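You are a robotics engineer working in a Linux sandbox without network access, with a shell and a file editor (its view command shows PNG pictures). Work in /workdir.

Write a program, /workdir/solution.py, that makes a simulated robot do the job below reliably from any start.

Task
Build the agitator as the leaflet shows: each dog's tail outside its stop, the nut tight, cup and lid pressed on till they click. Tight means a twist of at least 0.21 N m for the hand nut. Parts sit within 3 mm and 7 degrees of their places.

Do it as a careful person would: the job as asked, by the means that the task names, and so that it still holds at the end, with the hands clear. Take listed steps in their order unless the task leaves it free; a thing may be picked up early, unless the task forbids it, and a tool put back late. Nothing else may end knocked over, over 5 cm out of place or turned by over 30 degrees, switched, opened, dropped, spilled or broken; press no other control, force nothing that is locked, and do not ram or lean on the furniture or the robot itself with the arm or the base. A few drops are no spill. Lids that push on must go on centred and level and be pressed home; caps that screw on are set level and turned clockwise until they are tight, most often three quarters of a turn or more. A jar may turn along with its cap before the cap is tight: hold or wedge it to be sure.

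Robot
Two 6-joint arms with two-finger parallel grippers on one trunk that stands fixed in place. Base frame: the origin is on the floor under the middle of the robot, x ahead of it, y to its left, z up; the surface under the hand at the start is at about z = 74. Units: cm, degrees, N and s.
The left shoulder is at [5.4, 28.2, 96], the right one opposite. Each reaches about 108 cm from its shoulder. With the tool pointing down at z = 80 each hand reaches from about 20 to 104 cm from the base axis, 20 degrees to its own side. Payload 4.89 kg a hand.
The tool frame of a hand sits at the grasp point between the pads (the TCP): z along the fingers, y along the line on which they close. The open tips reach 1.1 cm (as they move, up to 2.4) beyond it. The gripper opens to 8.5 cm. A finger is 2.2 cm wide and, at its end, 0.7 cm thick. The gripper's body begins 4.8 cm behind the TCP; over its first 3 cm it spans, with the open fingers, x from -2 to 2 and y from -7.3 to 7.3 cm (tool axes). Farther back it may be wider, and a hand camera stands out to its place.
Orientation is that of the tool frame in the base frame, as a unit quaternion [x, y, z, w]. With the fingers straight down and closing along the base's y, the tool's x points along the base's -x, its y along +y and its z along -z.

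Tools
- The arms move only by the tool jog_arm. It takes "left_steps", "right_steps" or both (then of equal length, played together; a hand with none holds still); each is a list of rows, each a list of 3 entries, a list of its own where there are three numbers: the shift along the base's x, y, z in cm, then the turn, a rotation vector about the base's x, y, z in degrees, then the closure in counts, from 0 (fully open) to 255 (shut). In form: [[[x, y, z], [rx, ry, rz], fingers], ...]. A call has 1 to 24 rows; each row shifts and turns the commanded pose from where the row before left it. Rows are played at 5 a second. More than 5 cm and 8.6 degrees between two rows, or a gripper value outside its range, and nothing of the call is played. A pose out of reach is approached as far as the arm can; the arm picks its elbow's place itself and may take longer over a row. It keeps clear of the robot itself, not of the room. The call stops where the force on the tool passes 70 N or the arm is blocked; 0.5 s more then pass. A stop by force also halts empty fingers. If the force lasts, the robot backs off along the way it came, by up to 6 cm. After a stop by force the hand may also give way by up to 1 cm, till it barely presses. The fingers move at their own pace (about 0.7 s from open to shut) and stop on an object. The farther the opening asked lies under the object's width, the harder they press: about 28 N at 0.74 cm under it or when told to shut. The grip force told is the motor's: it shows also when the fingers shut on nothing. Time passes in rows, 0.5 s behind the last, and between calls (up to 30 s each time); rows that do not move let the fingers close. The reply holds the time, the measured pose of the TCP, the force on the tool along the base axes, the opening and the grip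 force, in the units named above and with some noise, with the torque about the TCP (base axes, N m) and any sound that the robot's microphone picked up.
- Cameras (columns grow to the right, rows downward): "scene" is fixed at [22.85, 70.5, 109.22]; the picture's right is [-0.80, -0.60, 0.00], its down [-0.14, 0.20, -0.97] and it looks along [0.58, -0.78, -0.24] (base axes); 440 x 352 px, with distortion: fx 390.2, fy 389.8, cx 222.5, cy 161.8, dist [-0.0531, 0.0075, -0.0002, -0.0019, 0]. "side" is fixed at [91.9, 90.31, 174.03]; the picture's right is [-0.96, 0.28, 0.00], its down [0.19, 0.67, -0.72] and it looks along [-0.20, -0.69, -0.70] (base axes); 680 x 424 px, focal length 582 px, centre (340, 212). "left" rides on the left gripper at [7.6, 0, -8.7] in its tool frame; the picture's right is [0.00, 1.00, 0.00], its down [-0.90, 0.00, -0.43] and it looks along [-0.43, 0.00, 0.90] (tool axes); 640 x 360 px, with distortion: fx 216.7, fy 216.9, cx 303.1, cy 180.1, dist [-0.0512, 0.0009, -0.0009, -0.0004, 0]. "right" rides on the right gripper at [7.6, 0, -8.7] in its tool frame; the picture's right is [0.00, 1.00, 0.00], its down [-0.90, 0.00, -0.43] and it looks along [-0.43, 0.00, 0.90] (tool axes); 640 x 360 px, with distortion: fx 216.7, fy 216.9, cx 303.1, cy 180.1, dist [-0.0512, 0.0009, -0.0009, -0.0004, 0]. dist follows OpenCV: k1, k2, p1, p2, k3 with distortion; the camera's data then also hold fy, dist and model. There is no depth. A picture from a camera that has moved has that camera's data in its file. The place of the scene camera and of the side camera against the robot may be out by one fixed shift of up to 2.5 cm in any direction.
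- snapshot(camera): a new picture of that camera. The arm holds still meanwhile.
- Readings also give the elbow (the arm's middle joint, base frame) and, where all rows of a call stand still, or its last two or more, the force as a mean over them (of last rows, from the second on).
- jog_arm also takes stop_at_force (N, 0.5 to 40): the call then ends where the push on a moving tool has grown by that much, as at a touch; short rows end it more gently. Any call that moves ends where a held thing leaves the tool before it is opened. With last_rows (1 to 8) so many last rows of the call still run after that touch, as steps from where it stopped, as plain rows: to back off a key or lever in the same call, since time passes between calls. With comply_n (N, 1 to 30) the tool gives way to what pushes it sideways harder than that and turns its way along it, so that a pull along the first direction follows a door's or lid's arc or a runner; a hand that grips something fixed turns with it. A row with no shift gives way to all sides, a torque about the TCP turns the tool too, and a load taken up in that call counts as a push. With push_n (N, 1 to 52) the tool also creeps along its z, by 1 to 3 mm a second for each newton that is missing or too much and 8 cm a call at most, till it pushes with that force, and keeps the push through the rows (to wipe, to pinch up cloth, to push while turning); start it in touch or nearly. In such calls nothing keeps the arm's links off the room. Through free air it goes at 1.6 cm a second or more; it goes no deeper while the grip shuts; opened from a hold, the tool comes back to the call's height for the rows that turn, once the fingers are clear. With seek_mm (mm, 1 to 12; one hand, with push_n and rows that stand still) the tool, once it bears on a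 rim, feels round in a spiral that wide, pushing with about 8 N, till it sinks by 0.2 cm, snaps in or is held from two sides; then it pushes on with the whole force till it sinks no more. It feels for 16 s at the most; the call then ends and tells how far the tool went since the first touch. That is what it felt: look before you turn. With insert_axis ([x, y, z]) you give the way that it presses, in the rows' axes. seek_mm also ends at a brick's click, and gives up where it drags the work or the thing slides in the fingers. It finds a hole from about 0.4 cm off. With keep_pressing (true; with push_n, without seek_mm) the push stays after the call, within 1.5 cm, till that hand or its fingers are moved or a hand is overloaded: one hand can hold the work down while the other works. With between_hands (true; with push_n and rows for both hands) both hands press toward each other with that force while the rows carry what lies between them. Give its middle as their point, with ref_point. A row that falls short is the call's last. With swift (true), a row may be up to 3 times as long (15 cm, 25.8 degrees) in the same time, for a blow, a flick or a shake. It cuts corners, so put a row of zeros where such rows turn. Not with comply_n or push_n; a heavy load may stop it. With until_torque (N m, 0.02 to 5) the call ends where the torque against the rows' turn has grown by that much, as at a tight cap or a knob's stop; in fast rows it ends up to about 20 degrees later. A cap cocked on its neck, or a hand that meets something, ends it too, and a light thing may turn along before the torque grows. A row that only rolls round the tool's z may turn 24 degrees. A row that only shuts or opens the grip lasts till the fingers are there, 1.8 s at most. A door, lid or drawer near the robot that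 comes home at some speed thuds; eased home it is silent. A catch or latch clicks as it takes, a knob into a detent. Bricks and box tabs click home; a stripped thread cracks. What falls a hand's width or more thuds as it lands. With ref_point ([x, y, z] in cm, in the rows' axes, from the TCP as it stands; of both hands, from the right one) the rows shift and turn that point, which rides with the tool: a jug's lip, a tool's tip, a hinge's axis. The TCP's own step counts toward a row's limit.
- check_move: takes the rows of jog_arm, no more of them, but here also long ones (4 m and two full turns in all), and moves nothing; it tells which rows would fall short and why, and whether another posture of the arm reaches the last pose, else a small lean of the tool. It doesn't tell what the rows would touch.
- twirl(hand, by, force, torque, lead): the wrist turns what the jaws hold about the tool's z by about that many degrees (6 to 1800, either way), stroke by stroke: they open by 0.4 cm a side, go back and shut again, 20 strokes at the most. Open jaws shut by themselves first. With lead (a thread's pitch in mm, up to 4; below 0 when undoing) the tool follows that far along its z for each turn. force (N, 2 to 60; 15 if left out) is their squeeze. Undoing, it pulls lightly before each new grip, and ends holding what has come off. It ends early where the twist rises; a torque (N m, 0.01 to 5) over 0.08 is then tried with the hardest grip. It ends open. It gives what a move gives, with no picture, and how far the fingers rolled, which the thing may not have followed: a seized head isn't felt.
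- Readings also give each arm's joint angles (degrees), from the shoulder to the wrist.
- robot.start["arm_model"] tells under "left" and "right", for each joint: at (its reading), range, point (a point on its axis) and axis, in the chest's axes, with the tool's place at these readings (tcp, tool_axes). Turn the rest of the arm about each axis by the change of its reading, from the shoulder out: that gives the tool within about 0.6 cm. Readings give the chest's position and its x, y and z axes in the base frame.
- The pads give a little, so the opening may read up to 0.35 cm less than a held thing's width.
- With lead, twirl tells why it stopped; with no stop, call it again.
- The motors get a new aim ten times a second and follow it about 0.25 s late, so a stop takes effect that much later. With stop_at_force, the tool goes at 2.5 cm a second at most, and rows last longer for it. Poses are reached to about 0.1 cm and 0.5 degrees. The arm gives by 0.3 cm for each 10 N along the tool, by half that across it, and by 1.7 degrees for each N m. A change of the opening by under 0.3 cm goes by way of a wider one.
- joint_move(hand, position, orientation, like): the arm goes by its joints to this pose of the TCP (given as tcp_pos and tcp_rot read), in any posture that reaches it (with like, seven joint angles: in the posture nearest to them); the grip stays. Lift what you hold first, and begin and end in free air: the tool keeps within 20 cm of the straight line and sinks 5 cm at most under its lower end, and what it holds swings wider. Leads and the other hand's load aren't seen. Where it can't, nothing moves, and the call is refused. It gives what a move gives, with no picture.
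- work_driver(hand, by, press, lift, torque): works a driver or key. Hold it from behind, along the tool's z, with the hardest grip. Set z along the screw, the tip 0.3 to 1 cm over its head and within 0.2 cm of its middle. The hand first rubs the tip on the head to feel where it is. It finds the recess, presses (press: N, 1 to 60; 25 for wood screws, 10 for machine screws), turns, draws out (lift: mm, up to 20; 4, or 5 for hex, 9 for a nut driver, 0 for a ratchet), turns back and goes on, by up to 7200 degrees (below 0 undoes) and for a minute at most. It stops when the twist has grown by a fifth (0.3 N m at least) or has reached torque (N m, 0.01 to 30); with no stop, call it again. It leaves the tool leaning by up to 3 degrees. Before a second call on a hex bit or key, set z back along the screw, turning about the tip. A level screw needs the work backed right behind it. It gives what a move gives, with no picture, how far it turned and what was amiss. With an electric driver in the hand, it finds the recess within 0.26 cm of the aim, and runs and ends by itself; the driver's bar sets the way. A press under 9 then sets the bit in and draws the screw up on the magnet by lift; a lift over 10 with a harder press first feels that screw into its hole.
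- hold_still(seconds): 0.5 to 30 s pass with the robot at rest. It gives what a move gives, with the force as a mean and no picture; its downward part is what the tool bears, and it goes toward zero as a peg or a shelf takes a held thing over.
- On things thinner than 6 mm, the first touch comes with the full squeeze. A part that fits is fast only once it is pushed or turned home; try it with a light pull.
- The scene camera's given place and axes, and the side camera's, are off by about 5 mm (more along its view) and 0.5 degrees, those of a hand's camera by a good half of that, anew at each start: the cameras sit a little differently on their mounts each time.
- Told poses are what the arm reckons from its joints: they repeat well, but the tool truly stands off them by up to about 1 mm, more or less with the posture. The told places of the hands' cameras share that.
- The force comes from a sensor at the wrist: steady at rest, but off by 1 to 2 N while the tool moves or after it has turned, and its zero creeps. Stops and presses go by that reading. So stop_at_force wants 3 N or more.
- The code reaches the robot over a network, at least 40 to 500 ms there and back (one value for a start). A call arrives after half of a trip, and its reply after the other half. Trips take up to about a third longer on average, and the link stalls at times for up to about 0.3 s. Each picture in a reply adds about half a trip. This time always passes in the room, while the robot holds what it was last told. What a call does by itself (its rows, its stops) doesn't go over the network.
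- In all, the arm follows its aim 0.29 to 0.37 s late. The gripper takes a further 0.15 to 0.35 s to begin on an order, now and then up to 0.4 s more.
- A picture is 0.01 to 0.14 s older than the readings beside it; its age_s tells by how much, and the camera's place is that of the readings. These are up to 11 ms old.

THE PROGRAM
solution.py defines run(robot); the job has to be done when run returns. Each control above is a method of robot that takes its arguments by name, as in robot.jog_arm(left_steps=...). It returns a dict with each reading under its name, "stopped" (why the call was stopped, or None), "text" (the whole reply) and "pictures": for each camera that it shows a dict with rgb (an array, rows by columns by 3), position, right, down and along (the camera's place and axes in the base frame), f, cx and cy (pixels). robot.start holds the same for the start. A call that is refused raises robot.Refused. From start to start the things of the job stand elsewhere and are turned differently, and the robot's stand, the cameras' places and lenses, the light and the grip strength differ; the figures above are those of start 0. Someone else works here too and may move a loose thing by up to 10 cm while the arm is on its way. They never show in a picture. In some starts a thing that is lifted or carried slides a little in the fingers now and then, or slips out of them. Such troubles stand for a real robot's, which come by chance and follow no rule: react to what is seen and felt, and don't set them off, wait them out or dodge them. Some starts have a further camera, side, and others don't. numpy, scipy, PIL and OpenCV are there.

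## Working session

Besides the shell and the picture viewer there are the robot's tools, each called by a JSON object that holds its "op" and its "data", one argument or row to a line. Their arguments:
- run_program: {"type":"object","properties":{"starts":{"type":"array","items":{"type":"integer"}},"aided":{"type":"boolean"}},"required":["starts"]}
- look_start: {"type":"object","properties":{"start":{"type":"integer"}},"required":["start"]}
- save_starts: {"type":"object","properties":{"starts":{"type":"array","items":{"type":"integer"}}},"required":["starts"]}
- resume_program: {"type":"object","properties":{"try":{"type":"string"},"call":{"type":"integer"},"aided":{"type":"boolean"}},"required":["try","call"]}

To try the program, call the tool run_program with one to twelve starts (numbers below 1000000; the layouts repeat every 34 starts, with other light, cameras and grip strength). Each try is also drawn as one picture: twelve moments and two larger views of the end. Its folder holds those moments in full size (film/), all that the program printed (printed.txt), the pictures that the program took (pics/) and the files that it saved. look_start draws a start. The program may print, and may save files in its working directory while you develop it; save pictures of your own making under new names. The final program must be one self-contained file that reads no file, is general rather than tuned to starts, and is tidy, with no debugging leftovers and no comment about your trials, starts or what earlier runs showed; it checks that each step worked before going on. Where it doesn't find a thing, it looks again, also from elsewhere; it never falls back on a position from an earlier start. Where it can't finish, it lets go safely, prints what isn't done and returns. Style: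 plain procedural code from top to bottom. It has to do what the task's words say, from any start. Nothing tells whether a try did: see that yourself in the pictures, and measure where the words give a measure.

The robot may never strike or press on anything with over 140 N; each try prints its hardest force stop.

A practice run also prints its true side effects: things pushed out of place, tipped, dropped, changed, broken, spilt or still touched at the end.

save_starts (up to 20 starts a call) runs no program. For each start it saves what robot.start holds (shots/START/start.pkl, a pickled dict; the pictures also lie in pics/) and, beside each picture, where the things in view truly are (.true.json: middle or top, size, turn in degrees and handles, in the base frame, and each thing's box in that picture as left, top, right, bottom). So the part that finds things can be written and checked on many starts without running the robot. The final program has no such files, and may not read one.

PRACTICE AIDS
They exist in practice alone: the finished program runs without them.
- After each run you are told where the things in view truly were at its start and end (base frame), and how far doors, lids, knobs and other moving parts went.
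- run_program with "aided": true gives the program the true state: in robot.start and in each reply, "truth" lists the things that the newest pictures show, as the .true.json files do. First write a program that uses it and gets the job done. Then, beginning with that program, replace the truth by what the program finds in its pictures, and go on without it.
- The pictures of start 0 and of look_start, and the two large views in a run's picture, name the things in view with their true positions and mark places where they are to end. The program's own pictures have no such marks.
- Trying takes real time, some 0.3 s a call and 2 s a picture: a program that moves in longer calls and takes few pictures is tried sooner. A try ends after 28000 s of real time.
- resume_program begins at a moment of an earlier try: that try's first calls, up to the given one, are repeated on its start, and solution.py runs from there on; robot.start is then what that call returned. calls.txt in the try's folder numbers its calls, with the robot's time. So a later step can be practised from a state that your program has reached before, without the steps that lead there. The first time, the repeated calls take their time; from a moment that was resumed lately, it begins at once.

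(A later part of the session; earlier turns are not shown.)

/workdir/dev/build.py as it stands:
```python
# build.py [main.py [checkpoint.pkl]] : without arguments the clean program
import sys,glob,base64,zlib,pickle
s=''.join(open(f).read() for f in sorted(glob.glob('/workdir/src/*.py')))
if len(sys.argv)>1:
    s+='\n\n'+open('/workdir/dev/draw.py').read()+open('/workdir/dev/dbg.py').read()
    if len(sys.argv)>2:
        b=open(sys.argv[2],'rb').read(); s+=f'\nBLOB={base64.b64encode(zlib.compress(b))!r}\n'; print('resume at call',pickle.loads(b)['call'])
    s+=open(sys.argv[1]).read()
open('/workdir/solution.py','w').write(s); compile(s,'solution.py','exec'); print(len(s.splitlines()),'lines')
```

{"op": "resume_program", "data": {
  "try": "034_start154",
  "call": 323,
  "aided": true
}}

```text
start 154: the program ran to its end; ended at 993 s after 167 calls; force stops 0; side effects: none; picture: runs/037_start154/film.png
truly, at the start (base frame, cm): agitator base middle [87.2, 2.9, 86.8], turned -90.0 degrees; thrust ring middle [88.8, 41.9, 75.3], turned -25.0 degrees; auger middle [88.8, 27.7, 79.7], turned 58.0 degrees; dog cam middle [71.3, -19.0, 75.7], turned -60.0 degrees; drive dog middle [75.5, -39.4, 75.8], turned -137.0 degrees; drive dog middle [80.6, -14.9, 75.8], turned 124.0 degrees; drive dog middle [84.5, -34.6, 75.8], turned -176.0 degrees; drive dog middle [77.1, -34.3, 75.8], turned 141.0 degrees; retainer disc middle [77.3, 31.5, 76.0], turned -90.0 degrees; hand nut middle [70.4, 36.7, 75.7], turned 70.0 degrees; softener cup middle [89.3, -21.6, 79.1], turned -167.0 degrees; cup lid middle [95.6, -36.4, 76.1], turned 180.0 degrees
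truly, at the end (base frame, cm): agitator base middle [87.5, 3.2, 86.8], turned -104.0 degrees; thrust ring middle [87.4, 3.2, 84.8], turned -68.0 degrees; auger middle [87.4, 3.2, 90.1], turned 30.0 degrees; dog cam middle [87.5, 3.2, 94.7], turned -13.0 degrees; drive dog middle [84.7, 3.3, 95.2], turned 168.0 degrees; drive dog middle [87.5, 6.0, 95.2], turned 77.0 degrees; retainer disc middle [87.4, 3.2, 96.4], turned -122.0 degrees; hand nut middle [87.5, 3.2, 98.3], turned 15.0 degrees; softener cup middle [89.3, -21.6, 79.1], turned -167.0 degrees; cup lid middle [95.7, -36.4, 76.1], turned 180.0 degrees; agitator kit board middle [95.2, 2.9, 74.9], turned -90.0 degrees; leaflet middle [112.1, -19.7, 88.2], turned -90.0 degrees
t+0.01 grip None strokes 30 L0.21,0.36,0.29,0.38,0.31 [('agitator base', [87.5, 3.2, 86.8], -104.0), ('hand nut', [87.5, 3.2, 98.3], 15.0)] | end 490 993s []
```

```bash
cd /workdir && cp -r src src_038 && python dev/build.py && wc -l solution.py && awk 'length>120' solution.py | wc -l && python -m pyflakes solution.py 2>&1 | head; python -c "import ast;ast.parse(open('solution.py').read())"; cp solution.py dev/solution_038.py; diff <(cat dev/solution_034.py) solution.py
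```

```text
1914 lines
1914 solution.py
0
python3.13: No module named pyflakes
18a19,22
> class NoRoom(Trouble):
>     """The gripper cannot get at a part."""
> 
> 
963a968,983
> def plan_room(parts):
>     """A plan to take the loose part that stands most in the way of these parts far from them, or None."""
>     def gap(other):
>         distance = min(flat_distance(other["pos"], part["pos"]) for part in parts)
>         return distance - radius_of(other["kind"]) - top_of(other["kind"])
> 
>     others = [other for other in standing() if other["place"] == "table" and other["kind"] in WAYS
>               and own_kind(other["kind"]) != own_kind(parts[0]["kind"]) and gap(other) < 10]
>     for other in sorted(others, key=gap):
>         plan = plan_relay(other, other["kind"], lambda rests: dict(cost=5 * max(0, 20 - gap(rests[0]))),
>                           WAYS[other["kind"]])
>         if plan:
>             return plan
>     return None
> 
> 
1307c1327
<         raise Trouble("no camera gets over the spot")
---
>         raise NoRoom("no camera gets over the spot")
1491c1511
<         raise Trouble("the part is out of reach")
---
>         raise NoRoom("the part is out of reach")
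1591c1611
<         raise Trouble(f"the {part['kind']} is out of reach")
---
>         raise NoRoom(f"the {part['kind']} is out of reach")
1726c1746,1748
<     """Turns the nut clockwise once, pressing the base onto the board; returns the twist that it took (N m)."""
---
>     """Turns the nut clockwise once, pressing the base onto the board; returns the twist that it took (N m).
> 
>     The sensor's zero shifts as the tool turns, so the twist is counted from the reading after letting go."""
1738c1760
<     loaded = twist_on(hand)
---
>     loaded = max(twist_on(hand), unloaded + limit) if stopped else twist_on(hand)
1740c1762
<     return limit if stopped else loaded - twist_on(hand)
---
>     return loaded - twist_on(hand)
1754a1777
>     the("nut")["pos"][2] = spot[2]
1756c1779
<     for limit in (0.4, 0.32, 0.4, 0.26) * 15:
---
>     for limit in (0.4, 0.32, 0.4, 0.28) * 25:
1759a1783
>             check_base(hand)
1765d1788
<     the("nut")["pos"][2] = the("base")["pos"][2] + SEAT["nut"]
1836c1859
<     state["heard"] = ""
---
>     state["heard"], hemmed_in = "", False
1845a1869,1871
>             room = hemmed_in and loose(kind) and plan_room(loose(kind))
>             if room:
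>                 relay(room)
1855a1882
>             hemmed_in = isinstance(trouble, NoRoom)
```

{"op": "run_program", "data": {
  "starts": [149]
}}

```text
start 149: the program ran to its end; ended at 914 s after 460 calls; force stops 0; side effects: none; picture: runs/038_start149/film.png
truly, at the start (base frame, cm): agitator base middle [81.4, 2.2, 86.8], turned -91.0 degrees; thrust ring middle [70.0, 35.9, 75.3], turned 134.0 degrees; auger middle [92.2, 26.1, 79.7], turned -25.0 degrees; dog cam middle [68.1, -28.9, 75.7], turned -172.0 degrees; drive dog middle [89.5, -27.8, 75.8], turned -29.0 degrees; drive dog middle [63.6, -5.9, 75.8], turned -143.0 degrees; drive dog middle [62.2, -20.1, 75.8], turned 28.0 degrees; drive dog middle [80.0, -30.7, 75.8], turned 126.0 degrees; retainer disc middle [90.1, 37.8, 76.0], turned -12.0 degrees; hand nut middle [79.0, 25.1, 75.7], turned -135.0 degrees; softener cup middle [80.0, -21.9, 79.1], turned 105.0 degrees; cup lid middle [85.9, -40.6, 76.1], turned -97.0 degrees; agitator kit board middle [89.4, 2.1, 74.9], turned -91.0 degrees
truly, at the end (base frame, cm): agitator base middle [81.3, 2.4, 86.8], turned -91.0 degrees; thrust ring middle [81.2, 2.4, 84.8], turned 155.0 degrees; auger middle [81.3, 2.3, 90.1], turned -40.0 degrees; dog cam middle [81.3, 2.3, 94.7], turned 179.0 degrees; drive dog middle [81.8, -0.4, 95.2], turned -91.0 degrees; drive dog middle [78.6, 1.8, 95.2], turned -180.0 degrees; drive dog middle [84.0, 2.8, 95.2], turned 0.0 degrees; retainer disc middle [81.3, 2.4, 96.4], turned -38.0 degrees; hand nut middle [81.3, 2.4, 98.3], turned -172.0 degrees; softener cup middle [81.3, 2.3, 98.7], turned 103.0 degrees; cup lid middle [81.3, 2.3, 103.5], turned -68.0 degrees
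The agitator is built.
```

```bash
cd /workdir && cat runs/038_start149/printed.txt | head -30; tail -3 runs/038_start149/calls.txt
```

```text
The agitator is built.
458 908.2 s jog_arm
459 909.8 s jog_arm
460 913.8 s jog_arm
```

View /workdir/runs/038_start149/film.png

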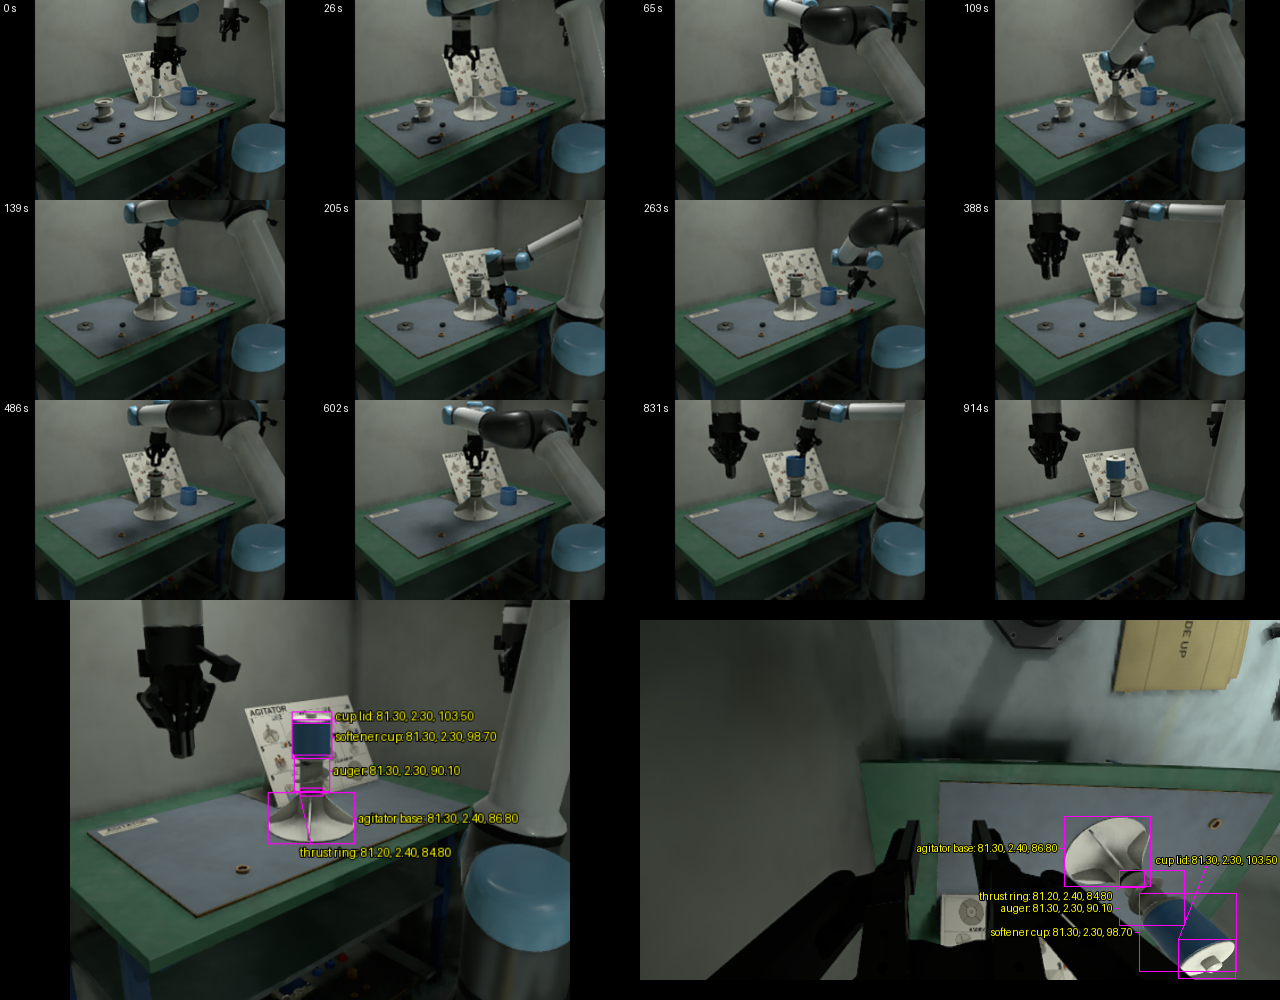

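{"op": "run_program", "data": {
  "starts": [160,161,162,163,164,165,166,167,168,169,170,171]
}}

```text
start 160: the program ran to its end; ended at 1129 s after 646 calls; force stops 0; side effects: none; picture: runs/039_start160/film.png
truly, at the start (base frame, cm): agitator base middle [88.3, -9.3, 86.8], turned -89.0 degrees; thrust ring middle [71.5, 20.2, 75.3], turned -152.0 degrees; auger middle [93.3, 17.1, 79.7], turned 111.0 degrees; dog cam middle [82.1, -51.1, 75.7], turned 29.0 degrees; drive dog middle [86.7, -40.8, 75.8], turned -118.0 degrees; drive dog middle [70.2, -36.8, 75.8], turned 110.0 degrees; drive dog middle [75.6, -27.3, 75.8], turned 178.0 degrees; drive dog middle [80.7, -37.1, 75.8], turned 161.0 degrees; retainer disc middle [81.0, 33.5, 76.0], turned 47.0 degrees; hand nut middle [91.2, 31.3, 75.7], turned -175.0 degrees; softener cup middle [94.4, -29.7, 79.1], turned -89.0 degrees; cup lid middle [96.0, -43.3, 76.1], turned 7.0 degrees
truly, at the end (base frame, cm): agitator base middle [88.9, -7.8, 86.8], turned -101.0 degrees; thrust ring middle [88.9, -7.8, 84.8], turned -174.0 degrees; auger middle [88.8, -7.9, 90.1], turned 81.0 degrees; dog cam middle [88.9, -7.8, 94.7], turned 80.0 degrees; drive dog middle [86.1, -7.9, 95.2], turned 170.0 degrees; drive dog middle [91.6, -7.7, 95.2], turned -9.0 degrees; drive dog middle [88.7, -5.0, 95.2], turned 80.0 degrees; drive dog middle [88.9, -10.5, 95.2], turned -96.0 degrees; retainer disc middle [88.9, -7.9, 96.4], turned -5.0 degrees; hand nut middle [88.9, -7.8, 98.3], turned 128.0 degrees; softener cup middle [88.8, -7.9, 98.7], turned -80.0 degrees; cup lid middle [88.8, -7.9, 103.5], turned 30.0 degrees
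nut: the base is not where it was
The agitator is built.

start 161: the program ran to its end; ended at 1087 s after 585 calls; force stops 0; side effects: none; picture: runs/039_start161/film.png
truly, at the start (base frame, cm): agitator base middle [83.4, -4.4, 86.8], turned -88.0 degrees; thrust ring middle [71.6, 33.2, 75.3], turned -71.0 degrees; auger middle [82.3, 18.2, 79.7], turned 0.0 degrees; dog cam middle [75.6, -46.7, 75.7], turned -87.0 degrees; drive dog middle [96.0, -35.7, 75.8], turned -44.0 degrees; drive dog middle [66.6, -20.7, 75.8], turned 127.0 degrees; drive dog middle [89.0, -36.0, 75.8], turned -143.0 degrees; drive dog middle [67.8, -44.1, 75.8], turned -3.0 degrees; retainer disc middle [67.5, 24.0, 76.0], turned -5.0 degrees; hand nut middle [86.2, 34.7, 75.7], turned 115.0 degrees; softener cup middle [90.2, -24.6, 79.1], turned -88.0 degrees; cup lid middle [87.9, -45.9, 76.1], turned -177.0 degrees
truly, at the end (base frame, cm): agitator base middle [83.3, -4.2, 86.8], turned -88.0 degrees; thrust ring middle [83.3, -4.2, 84.8], turned -91.0 degrees; auger middle [83.3, -4.2, 90.1], turned -9.0 degrees; dog cam middle [83.3, -4.2, 94.7], turned -89.0 degrees; drive dog middle [86.0, -3.5, 95.2], turned 0.0 degrees; drive dog middle [80.6, -4.8, 95.2], turned -177.0 degrees; drive dog middle [82.7, -1.5, 95.2], turned 93.0 degrees; retainer disc middle [83.3, -4.1, 96.4], turned -33.0 degrees; hand nut middle [83.3, -4.2, 98.3], turned 68.0 degrees; softener cup middle [83.3, -4.2, 98.7], turned -84.0 degrees; cup lid middle [83.3, -4.2, 103.5], turned -133.0 degrees
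nut: the nut is not where it was
cup: the cup slipped out of the fingers
The agitator is built.

start 162: the program ran to its end; ended at 1013 s after 509 calls; force stops 0; side effects: none; picture: runs/039_start162/film.png
truly, at the start (base frame, cm): agitator base middle [81.2, -0.6, 86.8], turned -93.0 degrees; thrust ring middle [76.6, 25.7, 75.3], turned -3.0 degrees; auger middle [92.2, 20.7, 79.7], turned 158.0 degrees; dog cam middle [64.0, -24.4, 75.7], turned -79.0 degrees; drive dog middle [73.3, -27.2, 75.8], turned 29.0 degrees; drive dog middle [73.2, -21.5, 75.8], turned 27.0 degrees; drive dog middle [70.5, -42.8, 75.8], turned -24.0 degrees; drive dog middle [85.2, -42.3, 75.8], turned -62.0 degrees; retainer disc middle [85.3, 34.0, 76.0], turned -166.0 degrees; hand nut middle [68.0, 35.2, 75.7], turned -2.0 degrees; softener cup middle [81.3, -23.2, 79.1], turned 176.0 degrees; cup lid middle [84.7, -34.3, 76.1], turned -93.0 degrees
truly, at the end (base frame, cm): agitator base middle [81.0, -0.3, 86.8], turned -93.0 degrees; thrust ring middle [81.0, -0.4, 84.8], turned 0.0 degrees; auger middle [81.0, -0.3, 90.1], turned 142.0 degrees; dog cam middle [81.1, -0.4, 94.7], turned -93.0 degrees; drive dog middle [80.7, 2.4, 95.2], turned 87.0 degrees; drive dog middle [83.8, 0.1, 95.2], turned -4.0 degrees; drive dog middle [78.4, -0.8, 95.2], turned -179.0 degrees; drive dog middle [81.5, -3.1, 95.2], turned -94.0 degrees; retainer disc middle [81.0, -0.3, 96.4], turned 167.0 degrees; hand nut middle [81.0, -0.3, 98.3], turned -62.0 degrees; softener cup middle [81.0, -0.3, 98.7], turned -173.0 degrees; cup lid middle [81.0, -0.3, 103.5], turned -55.0 degrees
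dog: the dog is not where it was
The agitator is built.

start 163: the program ran to its end; ended at 945 s after 430 calls; force stops 0; side effects: none; picture: runs/039_start163/film.png
truly, at the start (base frame, cm): agitator base middle [78.6, -13.7, 86.8], turned -88.0 degrees; thrust ring middle [75.3, 29.0, 75.3], turned -136.0 degrees; auger middle [87.6, 13.3, 79.7], turned 90.0 degrees; dog cam middle [65.9, -55.1, 75.7], turned -34.0 degrees; drive dog middle [71.2, -45.7, 75.8], turned 123.0 degrees; drive dog middle [61.2, -33.1, 75.8], turned -24.0 degrees; drive dog middle [71.0, -35.6, 75.8], turned 53.0 degrees; drive dog middle [74.7, -54.3, 75.8], turned -98.0 degrees; retainer disc middle [67.8, 8.3, 76.0], turned 20.0 degrees; hand nut middle [72.2, 19.4, 75.7], turned 106.0 degrees; softener cup middle [82.6, -39.5, 79.1], turned -162.0 degrees; cup lid middle [83.6, -53.9, 76.1], turned -25.0 degrees
truly, at the end (base frame, cm): agitator base middle [78.6, -13.7, 86.8], turned -88.0 degrees; thrust ring middle [78.5, -13.7, 84.8], turned -160.0 degrees; auger middle [78.6, -13.8, 90.1], turned 73.0 degrees; dog cam middle [65.9, -55.1, 75.7], turned -34.0 degrees; drive dog middle [71.2, -45.7, 75.8], turned 123.0 degrees; drive dog middle [61.2, -33.1, 75.8], turned -24.0 degrees; drive dog middle [71.0, -35.6, 75.8], turned 53.0 degrees; drive dog middle [74.7, -54.3, 75.8], turned -98.0 degrees; retainer disc middle [67.8, 8.3, 76.0], turned 20.0 degrees; hand nut middle [72.2, 19.4, 75.7], turned 106.0 degrees; softener cup middle [82.6, -39.5, 79.1], turned -162.0 degrees; cup lid middle [83.6, -53.9, 76.1], turned -25.0 degrees
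auger: the auger is not where it was
cam: no cam is seen to stand on the board
cam: no cam is seen to stand on the board
cam: no cam is seen to stand on the board
cam: no cam is seen to stand on the board
cam: no cam is seen to stand on the board
cam: no cam is seen to stand on the board
cam: no cam is seen to stand on the board
cam: no cam is seen to stand on the board
cam: no cam is seen to stand on the board
cam: no cam is seen to stand on the board
cam: no cam is seen to stand on the board
cam: no cam is seen to stand on the board
Not done: cam, dog, dog, dog, dog, disc, nut, cup, lid

start 164: the program ran to its end; ended at 920 s after 495 calls; force stops 0; side effects: none; picture: runs/039_start164/film.png
truly, at the start (base frame, cm): agitator base middle [79.4, 9.6, 86.8], turned -87.0 degrees; thrust ring middle [69.5, 46.8, 75.3], turned 6.0 degrees; auger middle [88.2, 31.7, 79.7], turned -135.0 degrees; dog cam middle [70.2, -13.0, 75.7], turned 62.0 degrees; drive dog middle [75.4, -34.0, 75.8], turned -83.0 degrees; drive dog middle [67.1, -31.5, 75.8], turned -143.0 degrees; drive dog middle [72.7, -29.9, 75.8], turned -71.0 degrees; drive dog middle [84.1, -33.1, 75.8], turned 27.0 degrees; retainer disc middle [70.9, 37.2, 76.0], turned 68.0 degrees; hand nut middle [80.9, 47.5, 75.7], turned 82.0 degrees; softener cup middle [82.7, -11.8, 79.1], turned 96.0 degrees; cup lid middle [86.4, -23.6, 76.1], turned -87.0 degrees
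truly, at the end (base frame, cm): agitator base middle [79.3, 9.6, 86.8], turned -88.0 degrees; thrust ring middle [79.3, 9.6, 84.8], turned -7.0 degrees; auger middle [79.2, 9.6, 90.1], turned -150.0 degrees; dog cam middle [79.2, 9.6, 94.7], turned 92.0 degrees; drive dog middle [78.6, 12.4, 95.2], turned 90.0 degrees; drive dog middle [79.9, 7.0, 95.2], turned -86.0 degrees; drive dog middle [76.6, 9.0, 95.2], turned -177.0 degrees; drive dog middle [81.9, 10.3, 95.2], turned 2.0 degrees; retainer disc middle [79.2, 9.6, 96.4], turned 47.0 degrees; hand nut middle [79.3, 9.6, 98.3], turned 29.0 degrees; softener cup middle [79.2, 9.6, 98.7], turned 91.0 degrees; cup lid middle [79.2, 9.6, 103.5], turned -65.0 degrees
dog: the dog slipped out of the fingers
The agitator is built.

start 165: the program ran to its end; ended at 1038 s after 549 calls; force stops 0; side effects: none; picture: runs/039_start165/film.png
truly, at the start (base frame, cm): agitator base middle [79.7, 6.1, 86.8], turned -86.0 degrees; thrust ring middle [77.7, 33.3, 75.3], turned 156.0 degrees; auger middle [89.7, 26.6, 79.7], turned 14.0 degrees; dog cam middle [73.5, -20.2, 75.7], turned -161.0 degrees; drive dog middle [64.8, -22.9, 75.8], turned 90.0 degrees; drive dog middle [70.8, -35.4, 75.8], turned -173.0 degrees; drive dog middle [66.2, -33.5, 75.8], turned -20.0 degrees; drive dog middle [64.5, -28.7, 75.8], turned 123.0 degrees; retainer disc middle [66.2, 38.4, 76.0], turned 180.0 degrees; hand nut middle [61.5, 25.5, 75.7], turned 109.0 degrees; softener cup middle [86.9, -14.0, 79.1], turned -86.0 degrees; cup lid middle [88.1, -32.0, 76.1], turned -64.0 degrees
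truly, at the end (base frame, cm): agitator base middle [79.1, 6.2, 86.8], turned -87.0 degrees; thrust ring middle [79.1, 6.1, 84.8], turned 135.0 degrees; auger middle [79.1, 6.1, 90.1], turned 1.0 degrees; dog cam middle [79.1, 6.1, 94.7], turned -177.0 degrees; drive dog middle [81.8, 6.8, 95.2], turned 1.0 degrees; drive dog middle [79.9, 3.5, 95.2], turned -85.0 degrees; drive dog middle [78.4, 8.8, 95.2], turned 89.0 degrees; drive dog middle [76.5, 5.4, 95.2], turned -176.0 degrees; retainer disc middle [79.1, 6.1, 96.4], turned -144.0 degrees; hand nut middle [79.1, 6.2, 98.3], turned 70.0 degrees; softener cup middle [79.1, 6.1, 98.7], turned -90.0 degrees; cup lid middle [79.1, 6.1, 103.5], turned -38.0 degrees
auger: the auger slipped out of the fingers
auger: the auger is not where it was
The agitator is built.

start 166: the program ran to its end; ended at 1076 s after 539 calls; force stops 0; side effects: none; picture: runs/039_start166/film.png
truly, at the start (base frame, cm): agitator base middle [80.6, -0.5, 86.8], turned -95.0 degrees; thrust ring middle [71.2, 18.8, 75.3], turned -95.0 degrees; auger middle [94.6, 22.7, 79.7], turned 88.0 degrees; dog cam middle [70.6, -19.3, 75.7], turned -95.0 degrees; drive dog middle [62.3, -38.0, 75.8], turned 139.0 degrees; drive dog middle [74.6, -38.7, 75.8], turned -108.0 degrees; drive dog middle [69.5, -33.8, 75.8], turned -7.0 degrees; drive dog middle [66.1, -30.0, 75.8], turned 156.0 degrees; retainer disc middle [71.8, 37.9, 76.0], turned 35.0 degrees; hand nut middle [84.1, 17.7, 75.7], turned 65.0 degrees; softener cup middle [85.0, -21.4, 79.1], turned -95.0 degrees; cup lid middle [84.1, -42.9, 76.1], turned 39.0 degrees
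truly, at the end (base frame, cm): agitator base middle [80.7, -0.5, 86.8], turned -96.0 degrees; thrust ring middle [80.7, -0.5, 84.8], turned -98.0 degrees; auger middle [80.8, -0.5, 90.1], turned 72.0 degrees; dog cam middle [80.8, -0.5, 94.7], turned -94.0 degrees; drive dog middle [81.1, -3.3, 95.2], turned -94.0 degrees; drive dog middle [83.5, -0.1, 95.2], turned -6.0 degrees; drive dog middle [80.4, 2.3, 95.2], turned 83.0 degrees; drive dog middle [78.0, -0.9, 95.2], turned 176.0 degrees; retainer disc middle [80.8, -0.5, 96.4], turned -7.0 degrees; hand nut middle [80.7, -0.5, 98.3], turned 23.0 degrees; softener cup middle [80.8, -0.5, 98.7], turned -83.0 degrees; cup lid middle [80.8, -0.5, 103.5], turned 69.0 degrees
dog: the dog slipped out of the fingers
The agitator is built.

start 167: the program ran to its end; ended at 1588 s after 643 calls; force stops 0; side effects: none; picture: runs/039_start167/film.png
truly, at the start (base frame, cm): agitator base middle [80.7, 2.4, 86.8], turned -90.0 degrees; thrust ring middle [78.3, 45.6, 75.3], turned 115.0 degrees; auger middle [92.7, 25.2, 79.7], turned -96.0 degrees; dog cam middle [72.3, -17.1, 75.7], turned -90.0 degrees; drive dog middle [69.2, -37.3, 75.8], turned 90.0 degrees; drive dog middle [66.7, -25.3, 75.8], turned -86.0 degrees; drive dog middle [92.8, -17.7, 75.8], turned -111.0 degrees; drive dog middle [62.9, -1.5, 75.8], turned 85.0 degrees; retainer disc middle [78.1, 28.1, 76.0], turned 144.0 degrees; hand nut middle [64.3, 30.1, 75.7], turned 45.0 degrees; softener cup middle [85.1, -24.9, 79.1], turned -179.0 degrees; cup lid middle [82.0, -39.7, 76.1], turned -30.0 degrees; leaflet middle [105.8, -20.0, 88.2], turned -90.0 degrees; agitator kit board middle [88.7, 2.4, 74.9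], turned -90.0 degrees
truly, at the end (base frame, cm): agitator base middle [80.7, 2.4, 86.8], turned -90.0 degrees; thrust ring middle [80.7, 2.5, 84.8], turned 86.0 degrees; auger middle [80.6, 2.4, 90.1], turned -105.0 degrees; dog cam middle [80.7, 2.4, 94.7], turned -86.0 degrees; drive dog middle [79.9, 5.1, 95.2], turned 92.0 degrees; drive dog middle [78.0, 1.7, 95.2], turned -174.0 degrees; drive dog middle [92.8, -17.7, 75.8], turned -111.0 degrees; drive dog middle [83.3, 3.1, 95.2], turned 3.0 degrees; retainer disc middle [78.1, 28.1, 76.0], turned 144.0 degrees; hand nut middle [64.3, 30.1, 75.7], turned 45.0 degrees; softener cup middle [85.1, -24.9, 79.1], turned -179.0 degrees; cup lid middle [82.0, -39.7, 76.1], turned -30.0 degrees
auger: the auger is not where it was
dog: the dog is not where it was
dog: the dog is not where it was
dog: the dog is not where it was
dog: the dog is not where it was
dog: the dog is not where it was
dog: the dog is not where it was
dog: the dog is not where it was
dog: the dog is not where it was
dog: the dog is not where it was
dog: the dog is not where it was
dog: the dog is not where it was
dog: the dog is not where it was
Not done: dog, disc, nut, cup, lid

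start 168: the program ran to its end; ended at 934 s after 411 calls; force stops 0; side effects: none; picture: runs/039_start168/film.png
truly, at the start (base frame, cm): agitator base middle [52.1, 62.8, 86.8], turned -46.0 degrees; thrust ring middle [36.9, 77.2, 75.3], turned -134.0 degrees; auger middle [43.2, 85.9, 79.7], turned 20.0 degrees; dog cam middle [72.1, 25.2, 75.7], turned -171.0 degrees; drive dog middle [63.0, 30.7, 75.8], turned 149.0 degrees; drive dog middle [57.8, 43.7, 75.8], turned -140.0 degrees; drive dog middle [53.5, 37.7, 75.8], turned -101.0 degrees; drive dog middle [63.4, 38.1, 75.8], turned -77.0 degrees; retainer disc middle [21.7, 95.4, 76.0], turned 100.0 degrees; hand nut middle [28.3, 82.6, 75.7], turned -122.0 degrees; softener cup middle [66.7, 47.6, 79.1], turned -71.0 degrees; cup lid middle [84.0, 36.1, 76.1], turned 83.0 degrees
truly, at the end (base frame, cm): agitator base middle [52.1, 62.8, 86.8], turned -47.0 degrees; thrust ring middle [52.0, 62.8, 84.8], turned -158.0 degrees; auger middle [52.1, 62.8, 90.1], turned -9.0 degrees; dog cam middle [52.1, 62.8, 94.7], turned -137.0 degrees; drive dog middle [50.5, 60.5, 95.2], turned -136.0 degrees; drive dog middle [49.8, 64.4, 95.2], turned 134.0 degrees; retainer disc middle [52.1, 62.8, 96.4], turned 50.0 degrees; hand nut middle [52.1, 62.8, 98.3], turned 169.0 degrees; softener cup middle [52.1, 62.8, 98.7], turned -51.0 degrees; cup lid middle [52.1, 62.8, 103.5], turned 112.0 degrees
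The agitator is built.

start 169: the program ran to its end; ended at 896 s after 464 calls; force stops 0; side effects: none; picture: runs/039_start169/film.png
truly, at the start (base frame, cm): agitator base middle [85.1, -7.0, 86.8], turned -88.0 degrees; thrust ring middle [69.7, 12.0, 75.3], turned 72.0 degrees; auger middle [90.1, 24.3, 79.7], turned -13.0 degrees; dog cam middle [81.7, -31.3, 75.7], turned -83.0 degrees; drive dog middle [80.6, -47.2, 75.8], turned 73.0 degrees; drive dog middle [69.4, -38.3, 75.8], turned 98.0 degrees; drive dog middle [74.5, -41.3, 75.8], turned -100.0 degrees; drive dog middle [87.8, -48.0, 75.8], turned -85.0 degrees; retainer disc middle [71.2, 25.9, 76.0], turned -27.0 degrees; hand nut middle [85.9, 12.4, 75.7], turned -152.0 degrees; softener cup middle [93.2, -33.2, 79.1], turned -86.0 degrees; cup lid middle [95.2, -46.1, 76.1], turned 179.0 degrees
truly, at the end (base frame, cm): agitator base middle [84.8, -6.8, 86.8], turned -88.0 degrees; thrust ring middle [84.8, -6.8, 84.8], turned 63.0 degrees; auger middle [84.7, -6.9, 90.1], turned -32.0 degrees; dog cam middle [84.8, -6.8, 94.7], turned -86.0 degrees; drive dog middle [84.0, -4.2, 95.2], turned 95.0 degrees; drive dog middle [87.4, -6.0, 95.2], turned 3.0 degrees; drive dog middle [82.1, -7.6, 95.2], turned -176.0 degrees; drive dog middle [85.5, -9.5, 95.2], turned -85.0 degrees; retainer disc middle [84.7, -6.8, 96.4], turned -60.0 degrees; hand nut middle [84.8, -6.8, 98.3], turned 160.0 degrees; softener cup middle [84.7, -6.9, 98.7], turned -55.0 degrees; cup lid middle [84.7, -6.9, 103.5], turned -154.0 degrees
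The agitator is built.

start 170: the program ran to its end; ended at 910 s after 479 calls; force stops 0; side effects: none; picture: runs/039_start170/film.png
truly, at the start (base frame, cm): agitator base middle [82.8, -3.6, 86.8], turned -92.0 degrees; thrust ring middle [72.4, 15.2, 75.3], turned -92.0 degrees; auger middle [93.0, 27.3, 79.7], turned -91.0 degrees; dog cam middle [71.8, -27.4, 75.7], turned 166.0 degrees; drive dog middle [65.7, -33.7, 75.8], turned 94.0 degrees; drive dog middle [72.5, -41.2, 75.8], turned -54.0 degrees; drive dog middle [69.5, -34.5, 75.8], turned -10.0 degrees; drive dog middle [83.0, -47.0, 75.8], turned 165.0 degrees; retainer disc middle [71.1, 25.0, 76.0], turned 134.0 degrees; hand nut middle [72.1, 36.0, 75.7], turned 169.0 degrees; softener cup middle [86.3, -24.6, 79.1], turned 174.0 degrees; cup lid middle [84.9, -36.8, 76.1], turned 0.0 degrees
truly, at the end (base frame, cm): agitator base middle [82.7, -3.6, 86.8], turned -93.0 degrees; thrust ring middle [82.7, -3.6, 84.8], turned -95.0 degrees; auger middle [82.7, -3.6, 90.1], turned -108.0 degrees; dog cam middle [82.7, -3.6, 94.7], turned 177.0 degrees; drive dog middle [83.1, -6.4, 95.2], turned -93.0 degrees; drive dog middle [82.2, -0.9, 95.2], turned 87.0 degrees; drive dog middle [85.4, -3.2, 95.2], turned -3.0 degrees; drive dog middle [80.0, -4.1, 95.2], turned -179.0 degrees; retainer disc middle [82.7, -3.6, 96.4], turned 117.0 degrees; hand nut middle [82.7, -3.6, 98.3], turned 116.0 degrees; softener cup middle [82.7, -3.6, 98.7], turned -176.0 degrees; cup lid middle [82.7, -3.6, 103.5], turned 38.0 degrees
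ring: the ring is not where it was
The agitator is built.

start 171: the program ran to its end; ended at 1087 s after 460 calls; force stops 0; side effects: none; picture: runs/039_start171/film.png
truly, at the start (base frame, cm): agitator base middle [84.7, 0.4, 86.8], turned -89.0 degrees; thrust ring middle [73.5, 18.8, 75.3], turned -89.0 degrees; auger middle [87.5, 25.9, 79.7], turned 25.0 degrees; dog cam middle [71.9, -37.3, 75.7], turned 144.0 degrees; drive dog middle [90.5, -28.5, 75.8], turned -40.0 degrees; drive dog middle [83.3, -37.1, 75.8], turned 97.0 degrees; drive dog middle [66.7, -12.6, 75.8], turned -179.0 degrees; drive dog middle [80.4, -25.9, 75.8], turned -116.0 degrees; retainer disc middle [74.3, 28.8, 76.0], turned -89.0 degrees; hand nut middle [76.2, 38.2, 75.7], turned -113.0 degrees; softener cup middle [91.0, -20.0, 79.1], turned -89.0 degrees; cup lid middle [91.9, -39.6, 76.1], turned 93.0 degrees
truly, at the end (base frame, cm): agitator base middle [85.1, 1.1, 86.8], turned -91.0 degrees; thrust ring middle [85.1, 1.1, 84.8], turned -94.0 degrees; auger middle [85.1, 1.1, 90.1], turned 11.0 degrees; dog cam middle [85.1, 1.1, 94.7], turned 178.0 degrees; drive dog middle [87.9, 1.7, 95.2], turned -2.0 degrees; drive dog middle [85.7, -1.6, 95.2], turned -91.0 degrees; drive dog middle [84.7, 3.9, 95.2], turned 90.0 degrees; drive dog middle [82.4, 0.7, 95.2], turned 180.0 degrees; retainer disc middle [85.1, 1.1, 96.4], turned -109.0 degrees; hand nut middle [85.1, 1.1, 98.3], turned -180.0 degrees; softener cup middle [85.1, 1.1, 98.7], turned -76.0 degrees; cup lid middle [85.1, 1.1, 103.5], turned 120.0 degrees
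The agitator is built.
```

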